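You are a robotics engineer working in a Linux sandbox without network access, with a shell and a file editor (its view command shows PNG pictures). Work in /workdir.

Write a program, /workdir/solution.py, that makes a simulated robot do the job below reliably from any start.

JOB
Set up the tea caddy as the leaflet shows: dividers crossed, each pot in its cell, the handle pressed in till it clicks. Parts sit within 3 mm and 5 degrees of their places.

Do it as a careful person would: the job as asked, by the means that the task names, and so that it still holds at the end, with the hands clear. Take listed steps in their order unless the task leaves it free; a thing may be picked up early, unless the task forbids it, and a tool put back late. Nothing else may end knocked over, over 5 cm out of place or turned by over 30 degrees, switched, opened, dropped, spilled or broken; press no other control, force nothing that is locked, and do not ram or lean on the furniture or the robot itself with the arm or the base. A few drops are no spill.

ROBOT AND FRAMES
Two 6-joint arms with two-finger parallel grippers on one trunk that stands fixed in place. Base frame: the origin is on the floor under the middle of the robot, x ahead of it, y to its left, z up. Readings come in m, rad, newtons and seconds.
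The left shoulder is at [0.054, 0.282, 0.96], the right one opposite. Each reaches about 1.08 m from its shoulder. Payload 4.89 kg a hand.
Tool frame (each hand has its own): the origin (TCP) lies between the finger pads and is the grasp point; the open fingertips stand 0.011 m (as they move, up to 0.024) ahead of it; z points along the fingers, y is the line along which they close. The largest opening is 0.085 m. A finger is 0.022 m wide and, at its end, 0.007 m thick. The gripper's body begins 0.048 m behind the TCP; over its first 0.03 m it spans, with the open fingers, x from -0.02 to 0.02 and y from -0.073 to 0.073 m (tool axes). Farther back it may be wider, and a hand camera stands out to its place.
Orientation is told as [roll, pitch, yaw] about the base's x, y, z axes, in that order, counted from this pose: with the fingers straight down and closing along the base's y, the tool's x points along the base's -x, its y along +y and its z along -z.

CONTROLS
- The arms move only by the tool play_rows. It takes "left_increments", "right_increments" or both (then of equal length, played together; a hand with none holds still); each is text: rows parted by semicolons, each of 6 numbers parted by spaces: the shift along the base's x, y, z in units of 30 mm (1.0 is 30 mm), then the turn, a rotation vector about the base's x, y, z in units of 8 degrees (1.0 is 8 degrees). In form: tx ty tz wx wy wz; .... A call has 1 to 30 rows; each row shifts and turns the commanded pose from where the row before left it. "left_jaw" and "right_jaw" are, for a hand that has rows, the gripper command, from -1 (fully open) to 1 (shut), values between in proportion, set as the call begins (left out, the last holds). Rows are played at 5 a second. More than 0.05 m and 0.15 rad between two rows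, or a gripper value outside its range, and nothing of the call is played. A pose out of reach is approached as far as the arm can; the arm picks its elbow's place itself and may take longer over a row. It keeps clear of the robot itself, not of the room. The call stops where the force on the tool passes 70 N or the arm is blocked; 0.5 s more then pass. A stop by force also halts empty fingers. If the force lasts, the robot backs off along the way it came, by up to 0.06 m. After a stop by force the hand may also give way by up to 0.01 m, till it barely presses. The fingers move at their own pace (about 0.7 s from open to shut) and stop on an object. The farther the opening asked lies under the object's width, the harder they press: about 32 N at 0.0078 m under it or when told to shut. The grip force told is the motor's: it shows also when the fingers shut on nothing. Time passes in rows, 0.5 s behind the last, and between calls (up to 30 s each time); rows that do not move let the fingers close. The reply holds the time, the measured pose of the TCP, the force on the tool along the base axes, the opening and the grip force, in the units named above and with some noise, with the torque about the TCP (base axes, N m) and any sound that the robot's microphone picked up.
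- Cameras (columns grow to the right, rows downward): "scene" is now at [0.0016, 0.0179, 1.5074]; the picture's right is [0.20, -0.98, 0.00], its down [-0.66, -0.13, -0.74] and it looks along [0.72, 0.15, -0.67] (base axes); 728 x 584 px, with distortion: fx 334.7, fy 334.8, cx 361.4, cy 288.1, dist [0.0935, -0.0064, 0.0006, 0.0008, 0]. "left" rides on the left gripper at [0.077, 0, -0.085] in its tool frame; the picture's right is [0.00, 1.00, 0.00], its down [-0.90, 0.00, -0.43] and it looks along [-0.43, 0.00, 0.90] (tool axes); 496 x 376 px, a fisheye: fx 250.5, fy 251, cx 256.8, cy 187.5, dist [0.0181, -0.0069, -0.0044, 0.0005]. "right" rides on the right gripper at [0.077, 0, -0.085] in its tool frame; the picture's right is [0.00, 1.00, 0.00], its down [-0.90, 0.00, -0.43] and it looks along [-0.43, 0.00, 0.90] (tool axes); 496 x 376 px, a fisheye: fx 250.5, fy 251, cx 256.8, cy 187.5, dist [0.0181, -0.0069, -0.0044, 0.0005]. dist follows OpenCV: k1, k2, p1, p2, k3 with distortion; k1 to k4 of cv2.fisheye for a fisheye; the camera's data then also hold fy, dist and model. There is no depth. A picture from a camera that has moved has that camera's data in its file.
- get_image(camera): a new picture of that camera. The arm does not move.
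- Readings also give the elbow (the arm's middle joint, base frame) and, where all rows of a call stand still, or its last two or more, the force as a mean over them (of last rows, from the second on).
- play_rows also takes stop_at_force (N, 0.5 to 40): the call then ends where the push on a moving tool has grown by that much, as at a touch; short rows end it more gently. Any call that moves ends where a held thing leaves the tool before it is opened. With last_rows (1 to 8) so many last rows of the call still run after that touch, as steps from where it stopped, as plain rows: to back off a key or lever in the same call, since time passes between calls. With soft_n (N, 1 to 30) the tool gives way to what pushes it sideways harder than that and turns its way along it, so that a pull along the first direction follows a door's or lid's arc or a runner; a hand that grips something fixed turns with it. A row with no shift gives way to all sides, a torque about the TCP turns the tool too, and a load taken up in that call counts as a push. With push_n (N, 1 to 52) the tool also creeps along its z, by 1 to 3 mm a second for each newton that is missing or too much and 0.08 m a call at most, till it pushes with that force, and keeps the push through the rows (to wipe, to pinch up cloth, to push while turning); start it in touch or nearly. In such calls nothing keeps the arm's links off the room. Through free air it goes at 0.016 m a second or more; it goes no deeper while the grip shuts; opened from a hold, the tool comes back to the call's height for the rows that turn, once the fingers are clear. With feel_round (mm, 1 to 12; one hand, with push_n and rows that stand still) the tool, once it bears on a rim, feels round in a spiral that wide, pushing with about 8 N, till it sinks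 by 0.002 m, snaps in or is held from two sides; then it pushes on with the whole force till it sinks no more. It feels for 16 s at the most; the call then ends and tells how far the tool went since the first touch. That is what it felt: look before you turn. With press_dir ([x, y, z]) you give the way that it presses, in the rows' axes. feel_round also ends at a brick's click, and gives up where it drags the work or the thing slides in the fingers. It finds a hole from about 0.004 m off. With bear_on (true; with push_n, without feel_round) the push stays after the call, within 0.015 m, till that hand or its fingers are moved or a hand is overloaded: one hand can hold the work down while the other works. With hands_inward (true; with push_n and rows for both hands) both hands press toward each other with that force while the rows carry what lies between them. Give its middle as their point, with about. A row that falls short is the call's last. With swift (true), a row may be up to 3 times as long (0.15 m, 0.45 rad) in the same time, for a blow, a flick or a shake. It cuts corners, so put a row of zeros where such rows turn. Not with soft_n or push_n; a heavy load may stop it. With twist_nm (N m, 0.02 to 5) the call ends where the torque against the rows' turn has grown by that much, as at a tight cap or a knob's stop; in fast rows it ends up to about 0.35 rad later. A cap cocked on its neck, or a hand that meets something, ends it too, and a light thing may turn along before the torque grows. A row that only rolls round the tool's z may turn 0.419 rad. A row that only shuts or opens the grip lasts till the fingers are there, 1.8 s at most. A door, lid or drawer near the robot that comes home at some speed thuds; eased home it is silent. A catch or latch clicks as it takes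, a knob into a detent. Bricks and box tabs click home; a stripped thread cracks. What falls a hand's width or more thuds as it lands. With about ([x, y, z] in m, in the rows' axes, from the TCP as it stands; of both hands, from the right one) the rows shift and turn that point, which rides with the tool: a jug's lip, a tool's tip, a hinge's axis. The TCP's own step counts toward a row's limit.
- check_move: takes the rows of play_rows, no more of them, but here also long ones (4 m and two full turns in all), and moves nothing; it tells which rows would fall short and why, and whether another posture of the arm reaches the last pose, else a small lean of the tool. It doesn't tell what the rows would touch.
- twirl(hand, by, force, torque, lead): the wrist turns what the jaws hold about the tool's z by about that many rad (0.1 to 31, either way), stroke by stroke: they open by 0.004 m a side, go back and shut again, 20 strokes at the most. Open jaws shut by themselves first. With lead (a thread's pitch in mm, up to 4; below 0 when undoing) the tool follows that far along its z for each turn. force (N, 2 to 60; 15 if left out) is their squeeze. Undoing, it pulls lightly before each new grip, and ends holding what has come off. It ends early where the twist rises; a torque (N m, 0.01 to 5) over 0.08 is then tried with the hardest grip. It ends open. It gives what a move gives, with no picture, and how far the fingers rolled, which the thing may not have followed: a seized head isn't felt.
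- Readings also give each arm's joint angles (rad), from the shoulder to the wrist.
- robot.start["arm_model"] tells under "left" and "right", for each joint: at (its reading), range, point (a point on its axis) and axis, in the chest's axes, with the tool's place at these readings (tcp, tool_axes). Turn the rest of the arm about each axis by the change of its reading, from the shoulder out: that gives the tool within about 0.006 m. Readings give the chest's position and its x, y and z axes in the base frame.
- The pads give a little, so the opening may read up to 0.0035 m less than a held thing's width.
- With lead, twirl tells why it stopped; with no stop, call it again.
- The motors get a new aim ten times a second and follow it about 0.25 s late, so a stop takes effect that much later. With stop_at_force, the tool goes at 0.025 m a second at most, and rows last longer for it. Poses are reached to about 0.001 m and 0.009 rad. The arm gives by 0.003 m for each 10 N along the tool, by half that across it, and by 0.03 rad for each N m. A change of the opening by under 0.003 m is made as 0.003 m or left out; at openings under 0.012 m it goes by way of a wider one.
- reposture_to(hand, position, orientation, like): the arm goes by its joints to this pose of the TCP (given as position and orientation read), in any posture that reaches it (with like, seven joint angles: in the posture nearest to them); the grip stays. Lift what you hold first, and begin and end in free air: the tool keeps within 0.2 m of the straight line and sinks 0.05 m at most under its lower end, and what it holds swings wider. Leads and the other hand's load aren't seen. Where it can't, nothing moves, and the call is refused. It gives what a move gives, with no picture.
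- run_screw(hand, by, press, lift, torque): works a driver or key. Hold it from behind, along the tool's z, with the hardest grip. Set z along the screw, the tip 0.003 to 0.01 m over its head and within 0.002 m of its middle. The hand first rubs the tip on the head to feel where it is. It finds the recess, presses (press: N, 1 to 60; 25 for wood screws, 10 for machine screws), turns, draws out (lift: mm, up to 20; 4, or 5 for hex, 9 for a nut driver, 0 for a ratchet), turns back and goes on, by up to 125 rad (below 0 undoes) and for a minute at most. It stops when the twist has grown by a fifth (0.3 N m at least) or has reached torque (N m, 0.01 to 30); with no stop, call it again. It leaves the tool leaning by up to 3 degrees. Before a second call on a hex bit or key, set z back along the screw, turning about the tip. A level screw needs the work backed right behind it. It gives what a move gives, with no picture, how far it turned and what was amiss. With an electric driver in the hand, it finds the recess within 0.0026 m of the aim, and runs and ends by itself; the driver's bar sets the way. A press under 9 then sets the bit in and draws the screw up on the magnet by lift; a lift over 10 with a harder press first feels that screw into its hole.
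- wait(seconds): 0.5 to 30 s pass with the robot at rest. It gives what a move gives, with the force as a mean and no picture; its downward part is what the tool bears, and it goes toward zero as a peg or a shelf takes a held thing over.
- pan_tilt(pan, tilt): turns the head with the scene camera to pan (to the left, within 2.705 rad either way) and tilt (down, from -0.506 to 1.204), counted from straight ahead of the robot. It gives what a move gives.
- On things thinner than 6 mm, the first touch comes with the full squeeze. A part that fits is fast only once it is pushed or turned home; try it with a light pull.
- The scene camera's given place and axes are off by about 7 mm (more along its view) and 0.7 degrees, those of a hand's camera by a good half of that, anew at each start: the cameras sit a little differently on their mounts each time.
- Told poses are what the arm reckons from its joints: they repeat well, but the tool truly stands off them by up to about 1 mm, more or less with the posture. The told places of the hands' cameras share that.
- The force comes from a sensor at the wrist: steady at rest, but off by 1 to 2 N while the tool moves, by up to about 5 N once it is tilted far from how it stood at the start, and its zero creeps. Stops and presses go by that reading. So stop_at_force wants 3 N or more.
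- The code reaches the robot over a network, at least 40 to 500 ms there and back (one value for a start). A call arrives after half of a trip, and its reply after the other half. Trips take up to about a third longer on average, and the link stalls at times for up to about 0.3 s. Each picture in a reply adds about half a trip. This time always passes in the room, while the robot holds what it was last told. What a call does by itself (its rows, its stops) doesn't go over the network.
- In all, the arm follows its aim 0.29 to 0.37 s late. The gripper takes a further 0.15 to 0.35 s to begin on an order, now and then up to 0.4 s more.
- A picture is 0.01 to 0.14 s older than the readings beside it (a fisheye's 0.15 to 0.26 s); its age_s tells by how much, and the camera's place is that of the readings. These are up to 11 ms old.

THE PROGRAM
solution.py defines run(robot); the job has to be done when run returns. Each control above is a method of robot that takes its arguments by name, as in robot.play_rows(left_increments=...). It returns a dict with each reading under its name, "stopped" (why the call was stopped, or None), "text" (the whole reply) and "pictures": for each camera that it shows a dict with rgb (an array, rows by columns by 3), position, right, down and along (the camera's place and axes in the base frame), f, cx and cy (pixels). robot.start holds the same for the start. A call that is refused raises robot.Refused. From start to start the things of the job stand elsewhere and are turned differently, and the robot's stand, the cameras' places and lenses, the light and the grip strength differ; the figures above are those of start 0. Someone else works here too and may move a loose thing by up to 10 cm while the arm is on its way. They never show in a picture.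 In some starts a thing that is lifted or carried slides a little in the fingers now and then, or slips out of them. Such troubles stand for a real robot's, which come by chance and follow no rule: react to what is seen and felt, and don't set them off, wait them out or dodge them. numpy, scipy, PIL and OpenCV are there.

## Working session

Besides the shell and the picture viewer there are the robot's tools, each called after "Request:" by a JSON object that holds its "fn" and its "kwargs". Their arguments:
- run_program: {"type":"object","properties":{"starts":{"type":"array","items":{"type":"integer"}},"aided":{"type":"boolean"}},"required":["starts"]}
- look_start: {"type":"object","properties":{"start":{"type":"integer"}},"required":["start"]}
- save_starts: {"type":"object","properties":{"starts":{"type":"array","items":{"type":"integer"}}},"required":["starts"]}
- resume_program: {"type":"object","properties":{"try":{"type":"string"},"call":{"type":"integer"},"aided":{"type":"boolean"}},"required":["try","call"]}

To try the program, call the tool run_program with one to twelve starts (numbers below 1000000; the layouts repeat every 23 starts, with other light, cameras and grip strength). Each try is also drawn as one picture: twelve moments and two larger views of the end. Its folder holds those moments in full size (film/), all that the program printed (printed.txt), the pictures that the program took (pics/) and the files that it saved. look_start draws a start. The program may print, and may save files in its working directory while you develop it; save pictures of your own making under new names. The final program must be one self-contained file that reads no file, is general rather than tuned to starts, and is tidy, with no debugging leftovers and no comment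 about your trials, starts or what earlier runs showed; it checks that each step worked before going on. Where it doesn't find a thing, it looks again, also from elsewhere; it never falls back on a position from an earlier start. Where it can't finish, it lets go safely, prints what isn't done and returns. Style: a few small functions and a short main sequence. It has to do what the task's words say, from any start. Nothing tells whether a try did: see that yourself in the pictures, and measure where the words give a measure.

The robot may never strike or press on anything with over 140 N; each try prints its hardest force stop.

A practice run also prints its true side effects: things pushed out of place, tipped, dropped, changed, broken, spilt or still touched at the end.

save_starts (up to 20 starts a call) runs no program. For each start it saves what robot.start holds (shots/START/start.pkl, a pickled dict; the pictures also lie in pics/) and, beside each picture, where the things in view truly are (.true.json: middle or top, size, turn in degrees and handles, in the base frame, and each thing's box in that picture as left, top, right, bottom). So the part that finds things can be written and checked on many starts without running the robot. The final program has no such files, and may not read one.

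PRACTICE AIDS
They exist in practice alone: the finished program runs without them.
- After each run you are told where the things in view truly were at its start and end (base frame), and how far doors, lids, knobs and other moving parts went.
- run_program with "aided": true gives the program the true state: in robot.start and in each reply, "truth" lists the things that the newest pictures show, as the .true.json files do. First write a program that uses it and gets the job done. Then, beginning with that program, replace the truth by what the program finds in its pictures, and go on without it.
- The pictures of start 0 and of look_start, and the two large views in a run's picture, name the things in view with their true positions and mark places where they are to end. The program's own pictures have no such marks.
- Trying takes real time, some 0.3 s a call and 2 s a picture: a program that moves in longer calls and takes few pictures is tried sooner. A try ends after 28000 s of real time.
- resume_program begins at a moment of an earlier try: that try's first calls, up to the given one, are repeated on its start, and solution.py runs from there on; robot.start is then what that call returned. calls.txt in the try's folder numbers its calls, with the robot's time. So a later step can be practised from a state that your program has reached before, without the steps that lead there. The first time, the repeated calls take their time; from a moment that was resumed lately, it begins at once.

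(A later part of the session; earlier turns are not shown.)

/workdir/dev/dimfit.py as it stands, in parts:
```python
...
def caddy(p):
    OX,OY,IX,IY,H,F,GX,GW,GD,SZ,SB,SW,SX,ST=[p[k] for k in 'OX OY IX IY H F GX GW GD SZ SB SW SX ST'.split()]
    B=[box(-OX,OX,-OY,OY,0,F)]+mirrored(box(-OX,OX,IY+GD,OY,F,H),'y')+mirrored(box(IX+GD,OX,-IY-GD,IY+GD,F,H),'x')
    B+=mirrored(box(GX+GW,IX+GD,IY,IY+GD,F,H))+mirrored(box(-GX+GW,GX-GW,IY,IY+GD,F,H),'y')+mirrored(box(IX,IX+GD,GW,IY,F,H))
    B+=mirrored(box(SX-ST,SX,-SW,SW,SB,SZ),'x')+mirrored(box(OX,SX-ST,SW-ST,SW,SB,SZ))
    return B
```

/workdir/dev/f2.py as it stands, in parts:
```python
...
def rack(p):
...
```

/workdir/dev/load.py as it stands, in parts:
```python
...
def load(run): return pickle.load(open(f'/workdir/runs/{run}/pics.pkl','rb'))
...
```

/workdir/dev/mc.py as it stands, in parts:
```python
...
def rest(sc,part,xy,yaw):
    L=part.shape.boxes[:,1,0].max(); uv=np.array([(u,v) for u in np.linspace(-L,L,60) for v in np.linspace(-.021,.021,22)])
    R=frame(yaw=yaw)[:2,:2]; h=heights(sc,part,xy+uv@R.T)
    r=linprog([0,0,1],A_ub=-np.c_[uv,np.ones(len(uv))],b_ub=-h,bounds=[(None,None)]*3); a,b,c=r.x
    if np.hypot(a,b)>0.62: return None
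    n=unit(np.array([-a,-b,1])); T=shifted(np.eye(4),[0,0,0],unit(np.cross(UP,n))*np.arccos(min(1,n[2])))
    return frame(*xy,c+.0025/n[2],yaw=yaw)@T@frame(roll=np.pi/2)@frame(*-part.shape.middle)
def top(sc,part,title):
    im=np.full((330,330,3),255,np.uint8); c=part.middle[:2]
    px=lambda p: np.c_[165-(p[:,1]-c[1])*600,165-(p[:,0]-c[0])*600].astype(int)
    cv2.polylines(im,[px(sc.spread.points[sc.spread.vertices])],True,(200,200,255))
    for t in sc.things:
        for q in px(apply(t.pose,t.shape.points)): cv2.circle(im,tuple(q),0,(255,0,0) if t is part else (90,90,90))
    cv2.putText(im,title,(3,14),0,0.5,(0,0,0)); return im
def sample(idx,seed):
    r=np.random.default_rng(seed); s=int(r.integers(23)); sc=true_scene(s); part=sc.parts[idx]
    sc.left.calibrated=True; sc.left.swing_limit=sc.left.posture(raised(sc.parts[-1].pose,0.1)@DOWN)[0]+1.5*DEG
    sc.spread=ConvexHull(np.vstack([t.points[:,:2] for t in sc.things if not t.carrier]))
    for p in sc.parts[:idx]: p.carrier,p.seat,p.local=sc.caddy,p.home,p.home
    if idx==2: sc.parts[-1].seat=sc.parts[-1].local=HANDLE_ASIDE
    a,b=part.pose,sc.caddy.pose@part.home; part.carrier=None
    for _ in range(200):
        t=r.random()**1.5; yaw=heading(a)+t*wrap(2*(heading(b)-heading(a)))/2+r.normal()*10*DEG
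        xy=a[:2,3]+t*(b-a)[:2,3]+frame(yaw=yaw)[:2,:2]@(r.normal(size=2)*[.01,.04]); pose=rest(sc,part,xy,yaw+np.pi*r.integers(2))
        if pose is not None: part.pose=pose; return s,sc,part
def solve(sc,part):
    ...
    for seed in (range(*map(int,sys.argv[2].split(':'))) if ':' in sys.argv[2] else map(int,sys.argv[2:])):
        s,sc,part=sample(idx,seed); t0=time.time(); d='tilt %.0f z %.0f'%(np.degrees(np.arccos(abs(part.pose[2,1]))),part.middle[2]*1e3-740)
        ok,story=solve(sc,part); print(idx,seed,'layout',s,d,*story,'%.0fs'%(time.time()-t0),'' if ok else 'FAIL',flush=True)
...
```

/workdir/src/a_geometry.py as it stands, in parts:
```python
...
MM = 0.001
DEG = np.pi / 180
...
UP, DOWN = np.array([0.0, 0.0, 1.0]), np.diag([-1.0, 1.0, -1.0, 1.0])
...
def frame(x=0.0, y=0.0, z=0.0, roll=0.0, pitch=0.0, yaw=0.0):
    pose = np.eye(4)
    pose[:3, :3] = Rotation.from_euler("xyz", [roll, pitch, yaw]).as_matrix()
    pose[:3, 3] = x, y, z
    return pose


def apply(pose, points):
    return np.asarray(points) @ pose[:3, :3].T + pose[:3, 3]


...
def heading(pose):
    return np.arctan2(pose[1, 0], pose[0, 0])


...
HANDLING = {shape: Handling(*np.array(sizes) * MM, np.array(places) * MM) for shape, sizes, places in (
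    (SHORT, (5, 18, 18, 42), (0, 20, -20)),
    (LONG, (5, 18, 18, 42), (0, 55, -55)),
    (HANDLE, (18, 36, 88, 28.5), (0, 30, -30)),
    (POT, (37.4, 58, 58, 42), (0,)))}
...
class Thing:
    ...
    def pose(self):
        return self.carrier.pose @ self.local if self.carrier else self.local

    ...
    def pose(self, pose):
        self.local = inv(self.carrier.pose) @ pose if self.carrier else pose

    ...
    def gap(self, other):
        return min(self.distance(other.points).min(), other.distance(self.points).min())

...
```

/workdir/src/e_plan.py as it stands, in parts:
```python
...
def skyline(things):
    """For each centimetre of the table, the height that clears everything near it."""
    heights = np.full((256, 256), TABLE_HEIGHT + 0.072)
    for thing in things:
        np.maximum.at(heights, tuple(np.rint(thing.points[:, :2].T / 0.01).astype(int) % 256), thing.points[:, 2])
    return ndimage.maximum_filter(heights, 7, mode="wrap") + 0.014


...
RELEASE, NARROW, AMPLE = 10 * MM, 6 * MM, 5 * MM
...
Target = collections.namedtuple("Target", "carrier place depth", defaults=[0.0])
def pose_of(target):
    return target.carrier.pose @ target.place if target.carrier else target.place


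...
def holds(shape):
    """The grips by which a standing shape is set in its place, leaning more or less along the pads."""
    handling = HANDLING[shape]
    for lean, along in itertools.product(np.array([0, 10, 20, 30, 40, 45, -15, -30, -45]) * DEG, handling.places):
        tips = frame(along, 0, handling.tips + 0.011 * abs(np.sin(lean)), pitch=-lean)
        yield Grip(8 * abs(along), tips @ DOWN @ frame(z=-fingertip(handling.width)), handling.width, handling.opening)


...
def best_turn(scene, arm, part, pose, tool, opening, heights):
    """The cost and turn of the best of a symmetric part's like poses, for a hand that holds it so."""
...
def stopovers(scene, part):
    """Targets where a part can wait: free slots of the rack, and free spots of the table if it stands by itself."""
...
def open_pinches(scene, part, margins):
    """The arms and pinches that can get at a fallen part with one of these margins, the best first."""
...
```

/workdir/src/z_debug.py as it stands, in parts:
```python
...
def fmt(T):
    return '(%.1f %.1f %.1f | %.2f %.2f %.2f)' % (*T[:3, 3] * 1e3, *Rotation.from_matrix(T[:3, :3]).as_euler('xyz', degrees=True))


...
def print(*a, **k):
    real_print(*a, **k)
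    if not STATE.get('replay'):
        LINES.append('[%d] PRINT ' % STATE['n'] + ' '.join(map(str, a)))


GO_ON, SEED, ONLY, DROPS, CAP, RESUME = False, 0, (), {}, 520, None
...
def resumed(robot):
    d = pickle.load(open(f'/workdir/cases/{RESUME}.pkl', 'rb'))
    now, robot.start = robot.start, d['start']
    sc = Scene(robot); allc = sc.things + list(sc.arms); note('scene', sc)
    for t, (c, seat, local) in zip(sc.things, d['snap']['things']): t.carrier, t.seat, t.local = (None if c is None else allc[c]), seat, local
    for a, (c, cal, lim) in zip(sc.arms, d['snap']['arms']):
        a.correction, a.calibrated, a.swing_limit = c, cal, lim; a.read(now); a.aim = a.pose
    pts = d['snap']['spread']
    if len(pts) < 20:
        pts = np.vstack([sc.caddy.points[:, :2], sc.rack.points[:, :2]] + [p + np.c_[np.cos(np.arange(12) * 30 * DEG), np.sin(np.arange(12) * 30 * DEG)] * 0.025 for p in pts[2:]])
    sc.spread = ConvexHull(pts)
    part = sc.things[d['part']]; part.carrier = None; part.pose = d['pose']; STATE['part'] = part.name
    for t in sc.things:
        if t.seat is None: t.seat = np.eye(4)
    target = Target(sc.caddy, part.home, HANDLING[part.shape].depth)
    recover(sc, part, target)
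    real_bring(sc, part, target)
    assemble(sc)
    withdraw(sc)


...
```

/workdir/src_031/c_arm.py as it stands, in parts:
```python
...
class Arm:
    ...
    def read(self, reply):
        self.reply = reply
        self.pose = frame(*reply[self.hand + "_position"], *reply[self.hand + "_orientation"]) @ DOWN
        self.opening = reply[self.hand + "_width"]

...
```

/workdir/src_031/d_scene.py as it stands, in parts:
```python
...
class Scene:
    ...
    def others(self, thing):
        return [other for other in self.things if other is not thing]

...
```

```bash
cd /workdir/dev; python - <<'E'
s=open('mc.py').read()
s=s.replace("        if pose is not None: part.pose=pose; return s,sc,part","""        if pose is None: continue
        z=lambda p: apply(p,part.shape.middle)[2]
        for _ in range(60 if seed>=1000 else 0):
            xy2,yaw2=apply(pose,part.shape.middle)[:2]+r.normal(size=2)*.004,heading(pose)+r.normal()*.03; p2=rest(sc,part,xy2,yaw2)
            if p2 is not None and z(p2)<z(pose)-2e-4: pose=p2
        part.pose=pose
        if seed<1000 or min(part.gap(o) for o in sc.others(part))<.004: return s,sc,part""").replace("np.arccos(abs(part.pose[2,1]))","np.arccos(min(1,abs(part.pose[2,1])))")
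open('mc.py','w').write(s)
E
export OMP_NUM_THREADS=1; (timeout 570 python mc.py 2 1000:1120 > /tmp/a.txt 2>&1 & (timeout 280 python mc.py 0 1000:1060; timeout 280 python mc.py 1 1100:1160) > /tmp/b.txt 2>&1; wait); for f in a b; do wc -l /tmp/$f.txt; grep -h -E "FAIL|Error|push.*push.*push" /tmp/$f.txt; cat /tmp/$f.txt | sed -E 's/.* z -?[0-9]+ //; s/[0-9.]+//g' | sort | uniq -c | sort -rn; done
```

```text
120 /tmp/a.txt
2 1119 layout 19 tilt 0 z 3 push180 STUCK 12s FAIL
     67 l/ s 
     45 aside:handle l/ s 
      5 aside:handle push l/ s 
      1 push push l/ s 
      1 push l/ s 
      1 push STUCK s FAIL
120 /tmp/b.txt
     92 l/ s 
     22 push l/ s 
      3 aside:handle push l/ s 
      2 aside:handle aside:long d l/ s 
      1 aside:handle l/ s 
```

```bash
cd /workdir/dev; cat > x3.py <<'E'
from mc import *
s,sc,part=sample(int(sys.argv[1]),int(sys.argv[2])); a=top(sc,part,'start'); print(fmt(part.pose))
print('pinches',[sum(1 for _ in open_pinches(sc,part,[m])) for m in (AMPLE,2*MM,0)],'stops',len(stopovers(sc,part)), 'caddy',fmt(sc.caddy.pose))
t=Target(sc.caddy,part.home,HANDLING[part.shape].depth); hs=skyline(sc.others(part))
for g in sorted(holds(part.shape),key=cost_of)[:5]: print([round(best_turn(sc,sc.left,part,pose_of(x),g.tool,g.width+RELEASE,hs)[0],2) for x in stopovers(sc,part)+[t]])
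print(solve(sc,part)); Image.fromarray(np.hstack([a,top(sc,part,'end')])).save('/workdir/view/top.png')
E
python x3.py 2 1119
```

```text
(841.2 439.5 742.5 | 90.0 0.0 -0.0)
pinches [0, 0, 0] stops 3 caddy (755.0 94.0 740.0 | 0.0 0.0 -88.0)
[inf, inf, np.float64(0.48), np.float64(0.24)]
[inf, inf, np.float64(0.61), np.float64(0.44)]
[inf, inf, np.float64(0.8), np.float64(0.82)]
[inf, inf, np.float64(0.99), np.float64(1.45)]
[inf, inf, np.float64(1.16), inf]
(False, ['push180', 'STUCK'])
```

View /workdir/view/top.png

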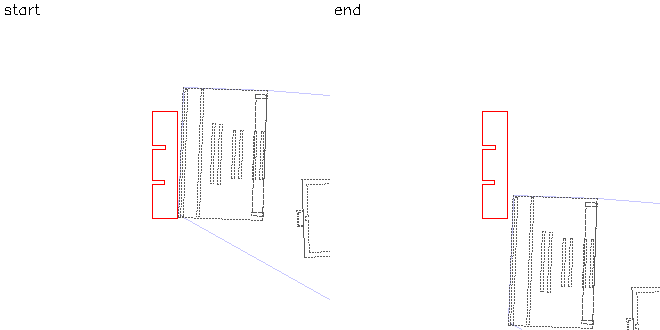

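```bash
cd /workdir/dev; python - <<'E'
s=open('mc.py').read()
s=s.replace("pose=rest(sc,part,xy,yaw+np.pi*r.integers(2))","pose=rest(sc,part,xy,yaw+np.pi*r.integers(2))\n        if seed>=2000: pose=rest(sc,part,apply(sc.rack.pose,[r.normal()*.01,r.uniform(.05,.12),0])[:2],heading(a)+r.normal()*6*DEG+np.pi*r.integers(2))")
s=s.replace("60 if seed>=1000 else 0","60 if 2000>seed>=1000 else 0").replace("if seed<1000 or min","if not 2000>seed>=1000 or min")
open('mc.py','w').write(s)
E
export OMP_NUM_THREADS=1; (timeout 570 python mc.py 2 2000:2025 > /tmp/a.txt 2>&1 & timeout 570 python mc.py 2 2025:2050 > /tmp/b.txt 2>&1; wait); cat /tmp/a.txt /tmp/b.txt | cut -c3-; grep -n -i "wall" ../src/*.py | head
```

```text
2000 layout 5 tilt 0 z 3 push100 r42/1.6 6s 
2001 layout 0 tilt 0 z 3 STUCK 7s FAIL
2002 layout 19 tilt 11 z 7 push60 push140 l42/1.5 9s 
2003 layout 18 tilt 0 z 22 l42/0.6 0s 
2004 layout 16 tilt 11 z 7 push40 l42/0.9 2s 
2005 layout 7 tilt 24 z 14 push140 l42/0.7 5s 
2006 layout 3 tilt 0 z 22 l42/0.4 0s 
2007 layout 9 tilt 0 z 3 push160 STUCK 11s FAIL
2008 layout 15 tilt 9 z 7 push60 l42/0.9 1s 
2009 layout 20 tilt 0 z 3 push140 push40 l42/0.9 8s 
2010 layout 17 tilt 15 z 13 push40 l42/0.7 2s 
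2011 layout 16 tilt 0 z 3 push160 STUCK 10s FAIL
2012 layout 19 tilt 29 z 16 push160 l42/0.4 5s 
2013 layout 10 tilt 21 z 14 push40 push20 push100 push120 r42/1.6 11s 
2014 layout 8 tilt 0 z 3 push80 l42/1.2 2s 
2015 layout 18 tilt 25 z 13 push160 STUCK 11s FAIL
2016 layout 4 tilt 0 z 3 l42/1.3 0s 
2017 layout 9 tilt 20 z 16 push160 STUCK 11s FAIL
2018 layout 7 tilt 0 z 3 l42/1.4 0s 
2019 layout 7 tilt 26 z 15 push160 push20 l42/0.1 11s 
2020 layout 0 tilt 26 z 13 push160 l42/1.1 5s 
2021 layout 17 tilt 23 z 22 l42/0.4 0s 
2022 layout 16 tilt 0 z 22 l42/0.1 0s 
2023 layout 10 tilt 7 z 7 push60 push100 STUCK 13s FAIL
2024 layout 5 tilt 0 z 22 l42/0.4 0s 
2025 layout 10 tilt 0 z 3 push100 r42/1.6 6s 
2026 layout 19 tilt 0 z 3 push80 push40 STUCK 22s FAIL
2027 layout 14 tilt 30 z 20 push160 push20 l42/1.1 7s 
2028 layout 13 tilt 0 z 3 l42/1.4 1s 
2029 layout 6 tilt 0 z 22 l42/0.1 0s 
2030 layout 1 tilt 25 z 13 push140 l42/1.2 5s 
2031 layout 13 tilt 0 z 3 l42/1.3 1s 
2032 layout 8 tilt 0 z 22 l42/0.1 0s 
2033 layout 20 tilt 0 z 3 push120 l42/1.2 4s 
2034 layout 10 tilt 0 z 3 push80 r42/1.6 3s 
2035 layout 6 tilt 21 z 14 push120 push40 l42/1.4 7s 
2036 layout 4 tilt 0 z 22 l42/0.1 0s 
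2037 layout 19 tilt 20 z 14 push140 STUCK 8s FAIL
2038 layout 21 tilt 27 z 14 push160 STUCK 11s FAIL
2039 layout 20 tilt 0 z 22 l42/0.6 0s 
2040 layout 14 tilt 25 z 13 push140 STUCK 9s FAIL
2041 layout 11 tilt 31 z 18 push160 l42/0.3 6s 
2042 layout 16 tilt 23 z 17 l42/0.7 1s 
2043 layout 9 tilt 0 z 3 push60 STUCK 13s FAIL
2044 layout 10 tilt 11 z 7 push60 push100 STUCK 12s FAIL
2045 layout 0 tilt 23 z 20 push100 l42/0.8 3s 
2046 layout 5 tilt 0 z 22 l42/0.6 0s 
2047 layout 7 tilt 0 z 3 push60 l42/1.5 1s 
2048 layout 21 tilt 0 z 22 l42/0.1 0s 
2049 layout 2 tilt 29 z 16 push160 STUCK 10s FAIL
../src/b_vision.py:374:def lettering(view, wall, others):
../src/b_vision.py:375:    """How much the middle of a long wall varies along its length; None if it can't be seen well."""
../src/b_vision.py:377:    points = apply(wall, face)
../src/b_vision.py:379:    if -unit(view.eye - points.mean((0, 1))) @ wall[:3, 1] < 0.22 or seen.sum() < 45:
../src/c_arm.py:36:        """How awkward a pose is; infinite if it is out of reach or swings the arm toward the wall."""
../src/d_scene.py:208:    """Turns the caddy's pose so that its lettered wall is the front."""
```

```bash
cd /workdir; python - <<'E'
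def sub(f,a,b):
    s=open(f).read(); assert s.count(a)==1,(f,a,s.count(a)); open(f,'w').write(s.replace(a,b))
sub('src/z_debug.py',"""    d = pickle.load(open(f'/workdir/cases/{RESUME}.pkl', 'rb'))
""","""    ds = [pickle.load(open(f'/workdir/cases/{name}.pkl', 'rb')) for name in RESUME.split()]
    hand = frame(*robot.start['left_position'], *robot.start['left_orientation']) @ DOWN
    d = min(ds, key=lambda d: norm(d['views'][-1][0]['position'] - apply(hand, [0.077, 0, -0.085])))
""")
E
cp -r src src_032; ./build.sh "RESUME = '031_start16_0210 031_start11_0238 031_start2_0238'; ONLY = ('long divider',); CAP = 260"; sed -n '236,238p' runs/031_start2/calls.txt | cut -c1-80;  sed -n '208,210p' runs/031_start16/calls.txt | cut -c1-80
```

```text
1910 solution.py
236 592.7 s get_image
237 596.5 s play_rows
238 596.5 s get_image
208 545.1 s get_image
209 549.1 s play_rows
210 549.2 s get_image
```

Request:
{"fn": "resume_program", "kwargs": {"try": "031_start16", "call": 209, "aided": true}}

```text
start 16: the program ran to its end; ended at 1045 s after 168 calls; force stops 0; side effects: none; picture: runs/032_start16/film.png
truly, at the start (base frame, m): tea caddy middle [0.828, 0.098, 0.766], turned -11.0 degrees; short divider middle [0.794, 0.305, 0.769], turned 21.0 degrees; short divider middle [0.807, 0.273, 0.769], turned 21.0 degrees; long divider middle [0.782, 0.338, 0.769], turned 21.0 degrees; tea pot middle [0.65, -0.109, 0.777], turned 82.0 degrees; sugar pot middle [0.658, 0.0, 0.777], turned -29.0 degrees; cardamom pot middle [0.857, -0.047, 0.777], turned 160.0 degrees; ginger pot middle [0.769, -0.108, 0.777], turned 98.0 degrees; coffee pot middle [0.948, -0.141, 0.777], turned 115.0 degrees; milk powder pot middle [0.849, -0.129, 0.777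], turned -93.0 degrees; caddy handle middle [0.767, 0.375, 0.804], turned 21.0 degrees; chai carton middle [0.705, -0.255, 0.751], turned -86.0 degrees; cocoa carton middle [0.783, -0.251, 0.75], turned -95.0 degrees; divider rack middle [0.786, 0.328, 0.75], turned -69.0 degrees; green mailer left inner wall middle [0.782, -0.349, 0.741], turned to -0.0 degrees (shut 90.0, open 0.0); toffee carton middle [0.861, -0.255, 0.75], turned -87.0 degrees
truly, at the end (base frame, m): tea caddy middle [0.828, 0.098, 0.766], turned -11.0 degrees; short divider middle [0.857, 0.092, 0.771], turned -101.0 degrees; short divider middle [0.8, 0.104, 0.771], turned -101.0 degrees; long divider middle [0.829, 0.098, 0.771], turned 169.0 degrees; tea pot middle [0.65, -0.109, 0.777], turned 82.0 degrees; sugar pot middle [0.658, 0.0, 0.777], turned -29.0 degrees; cardamom pot middle [0.857, -0.047, 0.777], turned 160.0 degrees; ginger pot middle [0.769, -0.108, 0.777], turned 98.0 degrees; coffee pot middle [0.948, -0.141, 0.777], turned 115.0 degrees; milk powder pot middle [0.849, -0.129, 0.777], turned -93.0 degrees; caddy handle middle [0.768, 0.375, 0.804], turned 21.0 degrees; green mailer left front ear middle [0.703, -0.423, 0.741], turned to -0.0 degrees (shut 90.0, open 0.0)
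truly, parts that move: green mailer left inner wall turns from 90 (shut) to 0 (open) degrees: -0 at the start, -0 to -0 on the way, -0 at the end; green mailer left front ear turns from 90 (shut) to 0 (open) degrees: -0 at the start, -0 to -0 on the way, -0 at the end
Trying again: the long divider is not between the fingers.
Trying again: the long divider slipped out.
```

Request:
{"fn": "resume_program", "kwargs": {"try": "031_start11", "call": 237, "aided": true}}

```text
start 11: the program ran to its end; ended at 1017 s after 120 calls; force stops 0; side effects: none; picture: runs/033_start11/film.png
truly, at the start (base frame, m): tea caddy middle [0.774, 0.169, 0.766], turned -176.0 degrees; short divider middle [0.859, 0.347, 0.769], turned 20.0 degrees; short divider middle [0.871, 0.314, 0.769], turned 20.0 degrees; long divider middle [0.846, 0.38, 0.769], turned 20.0 degrees; tea pot middle [0.93, 0.044, 0.777], turned -79.0 degrees; sugar pot middle [0.618, -0.051, 0.777], turned -127.0 degrees; cardamom pot middle [0.735, -0.117, 0.777], turned 83.0 degrees; ginger pot middle [0.722, 0.007, 0.777], turned 21.0 degrees; coffee pot middle [0.815, 0.009, 0.777], turned 9.0 degrees; milk powder pot middle [0.617, 0.055, 0.777], turned 74.0 degrees; caddy handle middle [0.833, 0.417, 0.804], turned 20.0 degrees; chai carton middle [0.655, -0.205, 0.751], turned -86.0 degrees; cocoa carton middle [0.733, -0.201, 0.75], turned -95.0 degrees; toffee carton middle [0.811, -0.205, 0.75], turned -87.0 degrees; green mailer left inner wall middle [0.732, -0.299, 0.741], turned to -0.0 degrees (shut 90.0, open 0.0); green mailer left wall top middle [0.732, -0.33, 0.741], turned to -0.0 degrees (shut 90.0, open 0.0)
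truly, at the end (base frame, m): tea caddy middle [0.774, 0.17, 0.766], turned -176.0 degrees; short divider middle [0.745, 0.167, 0.771], turned 94.0 degrees; short divider middle [0.804, 0.172, 0.771], turned -86.0 degrees; long divider middle [0.774, 0.169, 0.771], turned -176.0 degrees; tea pot middle [0.93, 0.044, 0.777], turned -79.0 degrees; sugar pot middle [0.618, -0.051, 0.777], turned -127.0 degrees; cardamom pot middle [0.735, -0.117, 0.777], turned 83.0 degrees; ginger pot middle [0.722, 0.007, 0.777], turned 21.0 degrees; coffee pot middle [0.815, 0.009, 0.777], turned 9.0 degrees; milk powder pot middle [0.617, 0.055, 0.777], turned 74.0 degrees; caddy handle middle [0.838, 0.419, 0.804], turned 20.0 degrees; green mailer left front ear middle [0.653, -0.373, 0.741], turned to -0.0 degrees (shut 90.0, open 0.0); chai carton middle [0.655, -0.205, 0.751], turned -86.0 degrees; green mailer front wall middle [0.652, -0.48, 0.741], turned to 0.0 degrees (shut 90.0, open 0.0); green mailer left wall top middle [0.732, -0.33, 0.741], turned to -0.0 degrees (shut 90.0, open 0.0); green mailer left outer wall middle [0.732, -0.363, 0.741], turned to -0.0 degrees (shut 90.0, open 0.0)
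truly, parts that move: green mailer left inner wall turns from 90 (shut) to 0 (open) degrees: -0 at the start, -0 to -0 on the way, -0 at the end; green mailer left wall top turns from 90 (shut) to 0 (open) degrees: -0 at the start, -0 to -0 on the way, -0 at the end; green mailer left front ear turns from 90 (shut) to 0 (open) degrees: -0 at the start, -0 to -0 on the way, -0 at the end; green mailer front wall turns from 90 (shut) to 0 (open) degrees: 0 at the start, 0 to 0 on the way, 0 at the end; green mailer left outer wall turns from 90 (shut) to 0 (open) degrees: -0 at the start, -0 to -0 on the way, -0 at the end
```

Request:
{"fn": "resume_program", "kwargs": {"try": "031_start2", "call": 237, "aided": true}}

```text
start 2: the program ran to its end; ended at 884 s after 107 calls; force stops 0; side effects: none; picture: runs/034_start2/film.png
truly, at the start (base frame, m): tea caddy middle [0.761, 0.149, 0.766], turned -90.0 degrees; short divider middle [0.755, 0.368, 0.769], turned 0.0 degrees; short divider middle [0.755, 0.333, 0.769], turned 0.0 degrees; long divider middle [0.755, 0.403, 0.769], turned 0.0 degrees; tea pot middle [0.884, -0.125, 0.777], turned 69.0 degrees; sugar pot middle [0.642, 0.226, 0.777], turned 26.0 degrees; cardamom pot middle [0.609, 0.107, 0.777], turned 119.0 degrees; ginger pot middle [0.612, -0.092, 0.777], turned 86.0 degrees; coffee pot middle [0.929, 0.122, 0.777], turned -159.0 degrees; milk powder pot middle [0.711, -0.014, 0.777], turned -79.0 degrees; caddy handle middle [0.755, 0.443, 0.804], turned 0.0 degrees; chai carton middle [0.655, -0.205, 0.751], turned -86.0 degrees; divider rack middle [0.755, 0.392, 0.75], turned -90.0 degrees; cocoa carton middle [0.733, -0.201, 0.75], turned -95.0 degrees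; toffee carton middle [0.811, -0.205, 0.75], turned -87.0 degrees; green mailer left inner wall middle [0.732, -0.299, 0.741], turned to -0.0 degrees (shut 90.0, open 0.0)
truly, at the end (base frame, m): tea caddy middle [0.761, 0.149, 0.766], turned -90.0 degrees; short divider middle [0.761, 0.119, 0.771], turned 0.0 degrees; short divider middle [0.761, 0.178, 0.771], turned 0.0 degrees; long divider middle [0.761, 0.148, 0.771], turned -90.0 degrees; tea pot middle [0.884, -0.125, 0.777], turned 69.0 degrees; sugar pot middle [0.642, 0.226, 0.777], turned 26.0 degrees; cardamom pot middle [0.609, 0.107, 0.777], turned 119.0 degrees; ginger pot middle [0.612, -0.092, 0.777], turned 86.0 degrees; coffee pot middle [0.929, 0.122, 0.777], turned -159.0 degrees; milk powder pot middle [0.711, -0.014, 0.777], turned -79.0 degrees; caddy handle middle [0.755, 0.332, 0.804], turned 0.0 degrees; divider rack middle [0.755, 0.392, 0.75], turned -90.0 degrees; chai carton middle [0.655, -0.205, 0.751], turned -86.0 degrees; green mailer left front ear middle [0.653, -0.373, 0.741], turned to -0.0 degrees (shut 90.0, open 0.0)
truly, parts that move: green mailer left inner wall turns from 90 (shut) to 0 (open) degrees: -0 at the start, -0 to -0 on the way, -0 at the end; green mailer left front ear turns from 90 (shut) to 0 (open) degrees: -0 at the start, -0 to -0 on the way, -0 at the end; green mailer front wall turns from 90 (shut) to 0 (open) degrees: 0 at the start, 0 to 0 on the way, 0 at the end
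```

```bash
cd /workdir && cat build.sh && wc -l src/* && diff -rq src src_032; ls
```

```text
#!/bin/bash
# build.sh [final | 'python config line']
cd /workdir
if [ "$1" = final ]; then cat src/[a-y]_*.py | grep -v '# dbg$' > solution.py; else cat src/[a-z]_*.py | sed "s/^#CONFIG/$1/" > solution.py; fi
python -m py_compile solution.py && wc -l solution.py; rm -rf __pycache__
  341 src/a_geometry.py
  384 src/b_vision.py
  104 src/c_arm.py
  216 src/d_scene.py
  369 src/e_plan.py
  276 src/f_job.py
  220 src/z_debug.py
 1910 total
build.sh
cases
dev
pics
runs
shots
solution.py
src
src_008
src_016
src_018
src_022
src_024
src_026
src_030
src_031
src_032
start0
view
```

```bash
cd /workdir && ./build.sh final && sed -n 1,345p solution.py
```

```text
1671 solution.py
"""Sets up the tea caddy as its leaflet shows: dividers, pots, handle.

Every thing is a small solid model whose outline is fitted to the edges in the hand
cameras' pictures. Poses are 4 x 4 matrices; lengths are in m unless they carry MM.
"""
import collections
import contextlib
import functools
import itertools

import cv2
import numpy as np
from numpy.linalg import inv, norm
from scipy import ndimage
from scipy.spatial import ConvexHull
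from scipy.spatial.transform import Rotation

MM = 0.001
DEG = np.pi / 180
TABLE_HEIGHT = 0.74
UP, DOWN = np.array([0.0, 0.0, 1.0]), np.diag([-1.0, 1.0, -1.0, 1.0])


class Stuck(Exception):
    """A step that could not be done."""


class Mishap(Exception):
    """A step that went wrong and can be tried again."""


# ---------------------------------------------------------------- poses and shapes

def frame(x=0.0, y=0.0, z=0.0, roll=0.0, pitch=0.0, yaw=0.0):
    pose = np.eye(4)
    pose[:3, :3] = Rotation.from_euler("xyz", [roll, pitch, yaw]).as_matrix()
    pose[:3, 3] = x, y, z
    return pose


def apply(pose, points):
    return np.asarray(points) @ pose[:3, :3].T + pose[:3, 3]


def shifted(pose, shift, turn):
    """A pose after a shift and a turn (a rotation vector), both in the base's axes."""
    result = frame(*pose[:3, 3] + shift)
    result[:3, :3] = Rotation.from_rotvec(turn).as_matrix() @ pose[:3, :3]
    return result


def raised(pose, by):
    return frame(z=by) @ pose


def heading(pose):
    return np.arctan2(pose[1, 0], pose[0, 0])


def on_table(pose):
    return frame(*pose[:2, 3], TABLE_HEIGHT, yaw=heading(pose))


def tilt(pose):
    return np.arccos(np.clip(pose[2, 2], -1, 1))


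def turn_between(a, b):
    return Rotation.from_matrix(b[:3, :3] @ a[:3, :3].T).as_rotvec()


def wrap(angle):
    return (angle + np.pi) % (2 * np.pi) - np.pi


def unit(vectors):
    return vectors / (norm(vectors, axis=-1, keepdims=True) + 1e-12)


def cost_of(option):
    return option[0]


def grid(radius, step):
    """Level offsets that cover a square."""
    ticks = np.arange(-round(radius / step), round(radius / step) + 1) * step
    return np.array([(x, y, 0.0) for x in ticks for y in ticks])


def box(x0, x1, y0, y1, z0, z1, mirror=""):
    """A box given in mm, with its mirror images in x and y if asked."""
    boxes = [np.array([[x0, y0, z0], [x1, y1, z1]]) * MM]
    for axis in mirror:
        flip = np.where(np.arange(3) == "xy".index(axis), -1, 1)
        boxes += [np.sort(b * flip, axis=0) for b in boxes]
    return boxes


class Blocks:
    """A shape made of boxes, alike after each of its `turns` about z. Its `core` shows its colour."""

    def __init__(self, boxes, core=None, turns=(0.0, np.pi), step=2.5 * MM):
        self.boxes, self.turns = np.array(boxes), turns
        self.middle = (self.boxes.min((0, 1)) + self.boxes.max((0, 1))) / 2
        low, high = np.swapaxes(core or boxes, 0, 1)
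        self.core = np.vstack([low + share * (high - low) for share in (0.2, 0.4, 0.6, 0.8)])
        points, tangents = [], []
        for (start, end), axis in itertools.product(self.boxes, range(3)):
            along, a, b = np.roll(np.eye(3), -axis, axis=0)
            size = end - start
            count = max(1, int(size[axis] / step))
            line = start + np.outer((np.arange(count) + 0.5) / count, along * size)
            edges = np.vstack([line + (i * a + j * b) * size for i in (0, 1) for j in (0, 1)])
            filled = sum(self.distance(edges + 0.2 * MM * (i * a + j * b)) < 0
                         for i in (-1, 1) for j in (-1, 1))
            points.append(edges[filled % 2 == 1])
            tangents.append(np.tile(along, (len(points[-1]), 1)))
        self.points, self.tangents = np.vstack(points), np.vstack(tangents)

    def inner(self):
        """Points 2 mm under the surface."""
        return Blocks(self.boxes + [[2 * MM], [-2 * MM]]).points[::3]

    def distance(self, points):
        beyond = np.maximum(self.boxes[:, 0] - points[:, None], points[:, None] - self.boxes[:, 1])
        return (norm(np.maximum(beyond, 0), axis=2) + np.minimum(beyond.max(2), 0)).min(1)

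    def hides(self, eye, points):
        rays = (points - eye + 1e-9)[:, None]
        a, b = (self.boxes[:, 0] + 1e-5 - eye) / rays, (self.boxes[:, 1] - 1e-5 - eye) / rays
        enter, leave = np.minimum(a, b).max(2), np.maximum(a, b).min(2)
        return ((enter < leave) & (leave > 0) & (enter < 1 - MM / norm(rays, axis=2))).any(1)

    def outline(self, eye, stride=1):
        seen = ~self.hides(eye, self.points[::stride])
        return self.points[::stride][seen], self.tangents[::stride][seen]


class Pot:
    """A round body with a narrower cap."""
    DRUMS = np.array([[24.8, 2, 47], [18.55, 57, 73.1]]) * MM
    SOLIDS = np.array([[24.3, 2, 46.6], [21.0, 46, 52], [18.15, 52, 72.7]]) * MM
    turns, middle = np.arange(24) * 15 * DEG, 37 * MM * UP

    def __init__(self):
        around = np.arange(60) * 6 * DEG
        ring = np.column_stack([np.cos(around), np.sin(around), np.zeros(60)])
        self.points = np.vstack([ring * r + [0, 0, z] for r, *ends in self.DRUMS for z in ends])
        self.tangents = np.tile(np.cross([0, 0, 1], ring), (4, 1))
        self.core = np.vstack([ring[::10] * r * MM + [0, 0, z * MM]
                               for r, z in ((6, 72), (14, 72), (14, 62), (21, 50))])
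        self.inner = self.middle + 0.9 * (self.points - self.middle)

    def distance(self, points):
        radial, z = norm(points[:, :2], axis=1)[:, None], points[:, 2:]
        radius, low, high = self.SOLIDS.T
        return np.maximum(radial - radius, np.maximum(low - z, z - high)).min(1) - 0.7 * MM

    def hides(self, eye, points):
        rays = points - eye + 1e-9
        radius, low, high = self.SOLIDS.T
        flat = (rays[:, :2] ** 2).sum(1)[:, None]
        nearest = -(rays[:, :2] @ eye[:2])[:, None] / flat
        half = np.sqrt(np.maximum(nearest ** 2 - (eye[:2] @ eye[:2] - radius ** 2) / flat, 0))
        a, b = (low - eye[2]) / rays[:, 2:], (high - eye[2]) / rays[:, 2:]
        enter = np.maximum(nearest - half, np.minimum(a, b))
        leave = np.minimum(nearest + half, np.maximum(a, b))
        return ((enter < leave) & (leave > 0) & (enter < 1)).any(1)

    def outline(self, eye, stride=1):
        points, tangents = [self.points], [self.tangents]
        for (radius, low, high), side in itertools.product(self.DRUMS, (-1, 1)):
            at = np.arctan2(eye[1], eye[0]) + side * np.arccos(min(1, radius / norm(eye[:2])))
            points.append([(radius * np.cos(at), radius * np.sin(at), z)
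                           for z in np.arange(low + 2 * MM, high, 2.5 * MM)])
            tangents.append(np.tile([0.0, 0.0, 1.0], (len(points[-1]), 1)))
        points, tangents = np.vstack(points)[::stride], np.vstack(tangents)[::stride]
        seen = ~self.hides(eye, points)
        return points[seen], tangents[seen]


def fingertip(opening):
    """How far the fingertips stand ahead of the TCP at this opening."""
    return np.sqrt(0.0575 ** 2 - (opening / 2 - 0.0057) ** 2) - 0.0332


@functools.lru_cache(maxsize=None)
def gripper(opening_mm, margin=0.0):
    """Fingers, linkages, palm and camera in the tool frame, grown sideways by a margin."""
    half, tip = opening_mm / 2, fingertip(opening_mm * MM) / MM
    swing = 0.8 * (1 - opening_mm / 85)
    knuckle = (30.6 + 31.7 * np.cos(swing - 0.12), -83.1 + 31.7 * np.sin(swing - 0.12))
    boxes = (box(-11, 11, half, half + 7, tip - 38, tip, "y")
             + box(-8, 8, half + 7, half + 13, tip - 45, tip - 6, "y")
             + box(-10, 10, half + 7, half + 25, tip - 56, tip - 38, "y")
             + box(-18, 18, -32, 32, -80, -49) + box(-36, 36, -38, 38, -290, -78)
             + box(-54, -30, -20, 20, -100, -60) + box(68, 102, -15, 15, -115, -84))
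    for depth, start, end in ((14, (half + 25.5, tip - 51), knuckle),
                              (19.5, (half + 7.5, tip - 44.5), (13.2, -77))):
        for y, z in np.linspace(start, end, 6):
            boxes += box(-depth, depth, y - 6, y + 6, z - 6, z + 6, "y")
    return Blocks(np.array(boxes) + np.outer([-1, 1], [margin, margin, 0]), step=10 * MM)


# ---------------------------------------------------------------- the kit and the leaflet
# Each shape has x along its length and z up from its foot.

CADDY = Blocks(box(-94, 94, -64.5, 64.5, 0, 10.3) + box(-94, 94, 60.5, 64.5, 10.3, 52, "y")
               + box(90, 94, -60.5, 60.5, 10.3, 52, "x") + box(32.8, 90, 56.5, 60.5, 10.3, 52, "xy")
               + box(-26.2, 26.2, 56.5, 60.5, 10.3, 52, "y") + box(86, 90, 3.3, 56.5, 10.3, 52, "xy")
               + box(102, 104.2, -13.5, 13.5, 14, 46, "x") + box(94, 102, 11.2, 13.5, 14, 46, "xy"))
RIM = box(0, 90, 59, 62, 49, 51, "xy") + box(88.5, 91.5, -60, 60, 49, 51, "x")
SHORT = Blocks(box(-59.5, 59.5, -2.5, 2.5, 0, 21) + box(3.3, 59.5, -2.5, 2.5, 21, 42, "x"), step=1.2 * MM)
LONG = Blocks(box(-89, 89, -2.5, 2.5, 21, 42) + box(-26.2, 26.2, -2.5, 2.5, 0, 21)
              + box(32.8, 89, -2.5, 2.5, 0, 21, "x"), step=1.2 * MM)
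HANDLE = Blocks(box(95, 101, -10, 10, 0, 112, "x") + box(-95, 95, -8.85, 8.85, 98.7, 109.6), step=2 * MM)
RACK = Blocks(box(-108, 108, -70, 70, 0, 8)
              + [b + [0, y * MM, 0] for y, length, gap in ((-59, 40, 3.7), (-24, 40, 3.7), (11, 50, 3.7), (51, 106, 11.2))
                 for b in box(-length, length, gap, gap + 4.5, 8, 19.5, "y")], turns=(0.0,))
POT = Pot()

# How a standing shape is gripped from above: its width there, the opening to take it, the
# fingertips' height on it, how deep it goes into the caddy, and the places to grip along it.
Handling = collections.namedtuple("Handling", "width opening tips depth places")
HANDLING = {shape: Handling(*np.array(sizes) * MM, np.array(places) * MM) for shape, sizes, places in (
    (SHORT, (5, 18, 18, 42), (0, 20, -20)),
    (LONG, (5, 18, 18, 42), (0, 55, -55)),
    (HANDLE, (18, 36, 88, 28.5), (0, 30, -30)),
    (POT, (37.4, 58, 58, 42), (0,)))}

# How a fallen shape can be pinched, the surest way first: the axis along which the fingers close,
# the width there, the places in x (either side) and z, and how far the fingertips go past them (mm).
# The axes "z+" and "z-" lie a little off z, for a divider that rests on a raised edge.
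CLOSING = {"x": frame(yaw=90 * DEG), "y": frame(), "z": frame(roll=90 * DEG),
           "z+": frame(roll=103 * DEG), "z-": frame(roll=77 * DEG)}
PINCHES = {
    SHORT: (("y", 5, (20, 48), (10, 32), (12, 4)), ("z", 42, (16, 44), (21,), (7, 4.5, 1.5, -0.5)),
            ("z+", 42, (16, 44), (21,), (8, 4.5)), ("z-", 42, (16, 44), (21,), (8, 4.5))),
    LONG: (("y", 5, (0, 50, 77), (10, 32), (12, 4)), ("z", 42, (0, 48, 72), (21,), (7, 4.5, 1.5, -0.5)),
           ("z+", 42, (0, 48, 72), (21,), (8, 4.5)), ("z-", 42, (0, 48, 72), (21,), (8, 4.5))),
    HANDLE: (("y", 18, (0, 45, 75), (104,), (14, 4)), ("z", 16, (0, 40, 70), (104,), (8, 3)),
             ("x", 6, (98,), (20, 55, 80), (8, 3))),
    POT: (("y", 49.4, (0,), (14, 32), (14, 5)), ("y", 37.4, (0,), (66,), (12, 5)), ("z", 73.6, (0,), (37,), (8, -8))),
}

# Colours against the table's: log of red / green, of blue / green and of brightness; then their spreads.
COLOURS = {
    "oak": ((0.16, -0.42, -0.5), (0.1, 0.2, 0.7)),
    "beech": ((0.3, -0.35, -0.7), (0.12, 0.2, 0.7)),
    "walnut": ((0.28, -0.2, -1.5), (0.17, 0.22, 0.7)),
    "red": ((0.95, -0.05, -0.85), (0.35, 0.25, 0.7)),
    "white": ((-0.04, 0.1, -0.05), (0.08, 0.12, 0.5)),
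    "green": ((-0.7, -0.45, -0.8), (0.25, 0.2, 0.7)),
    "yellow": ((0.17, -1.25, -0.4), (0.12, 0.5, 0.7)),
    "black": ((-0.04, 0.12, -1.45), (0.12, 0.17, 0.55)),
    "blue": ((-0.52, 0.62, -0.65), (0.25, 0.25, 0.7)),
}


class Thing:
    """A shape with its pose. It moves with its `carrier`: the rack, the caddy, an arm or none.

    `home` is its place in the caddy, `slot` its place in the rack, and `seat` the place that it
    is meant to have on its carrier. While it isn't found, it counts as far below the floor.
    """

    def __init__(self, name, shape, colour, home=None, slot=None):
        self.name, self.shape, self.colour, self.home, self.slot = name, shape, colour, home, slot
        self.carrier, self.seat, self.local = None, np.eye(4), frame(z=-9)

    @property
    def pose(self):
        return self.carrier.pose @ self.local if self.carrier else self.local

    @pose.setter
    def pose(self, pose):
        self.local = inv(self.carrier.pose) @ pose if self.carrier else pose

    @property
    def middle(self):
        return apply(self.pose, self.shape.middle)

    @property
    def stands(self):
        """Whether it stands upright on the table."""
        return tilt(self.pose) < 3 * DEG and abs(self.pose[2, 3] - TABLE_HEIGHT) < 5 * MM

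    def ride(self, carrier):
        pose, self.carrier = self.pose, carrier
        self.pose = pose

    @contextlib.contextmanager
    def supposed(self, pose):
        """Gives the thing another pose for a while."""
        known, self.pose = self.local, pose
        yield
        self.local = known

    @property
    def points(self):
        return apply(self.pose, self.shape.points[::1 + len(self.shape.points) // 250])

    def hides(self, eye, points):
        into = inv(self.pose)
        return self.shape.hides(apply(into, eye), apply(into, points))

    def distance(self, points):
        return self.shape.distance(apply(inv(self.pose), points))

    def gap(self, other):
        return min(self.distance(other.points).min(), other.distance(self.points).min())

    def covers(self, other):
        return self.hides(other.middle + 100 * UP, apply(other.pose, other.shape.inner)).sum() > 2

    def misfit(self, pose):
        """How far the thing reaches out of the room that it would take up at this pose."""
        return self.shape.distance(apply(inv(pose), self.points)).max()


def leaflet():
    """The parts in the leaflet's order. The caddy's lettered front faces its -y."""
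    def home(x, y, z=10, yaw=0.0):
        return frame(x * MM, y * MM, z * MM, yaw=yaw)

    def slot(y):
        return frame(0, y * MM, 8 * MM)

    return [
        Thing("first short divider", SHORT, "walnut", home(-29.5, 0, yaw=90 * DEG), slot(-59)),
        Thing("second short divider", SHORT, "walnut", home(29.5, 0, yaw=90 * DEG), slot(-24)),
        Thing("long divider", LONG, "walnut", home(0, 0), slot(11)),
        Thing("cardamom pot", POT, "green", home(59, 29.5)),
        Thing("sugar pot", POT, "white", home(0, 29.5)),
        Thing("tea pot", POT, "red", home(-59, 29.5)),
        Thing("milk powder pot", POT, "blue", home(59, -29.5)),
        Thing("coffee pot", POT, "black", home(0, -29.5)),
        Thing("ginger pot", POT, "yellow", home(-59, -29.5)),
        Thing("handle", HANDLE, "walnut", home(0, 0, 17.5), slot(51)),
    ]


# ---------------------------------------------------------------- pictures
```

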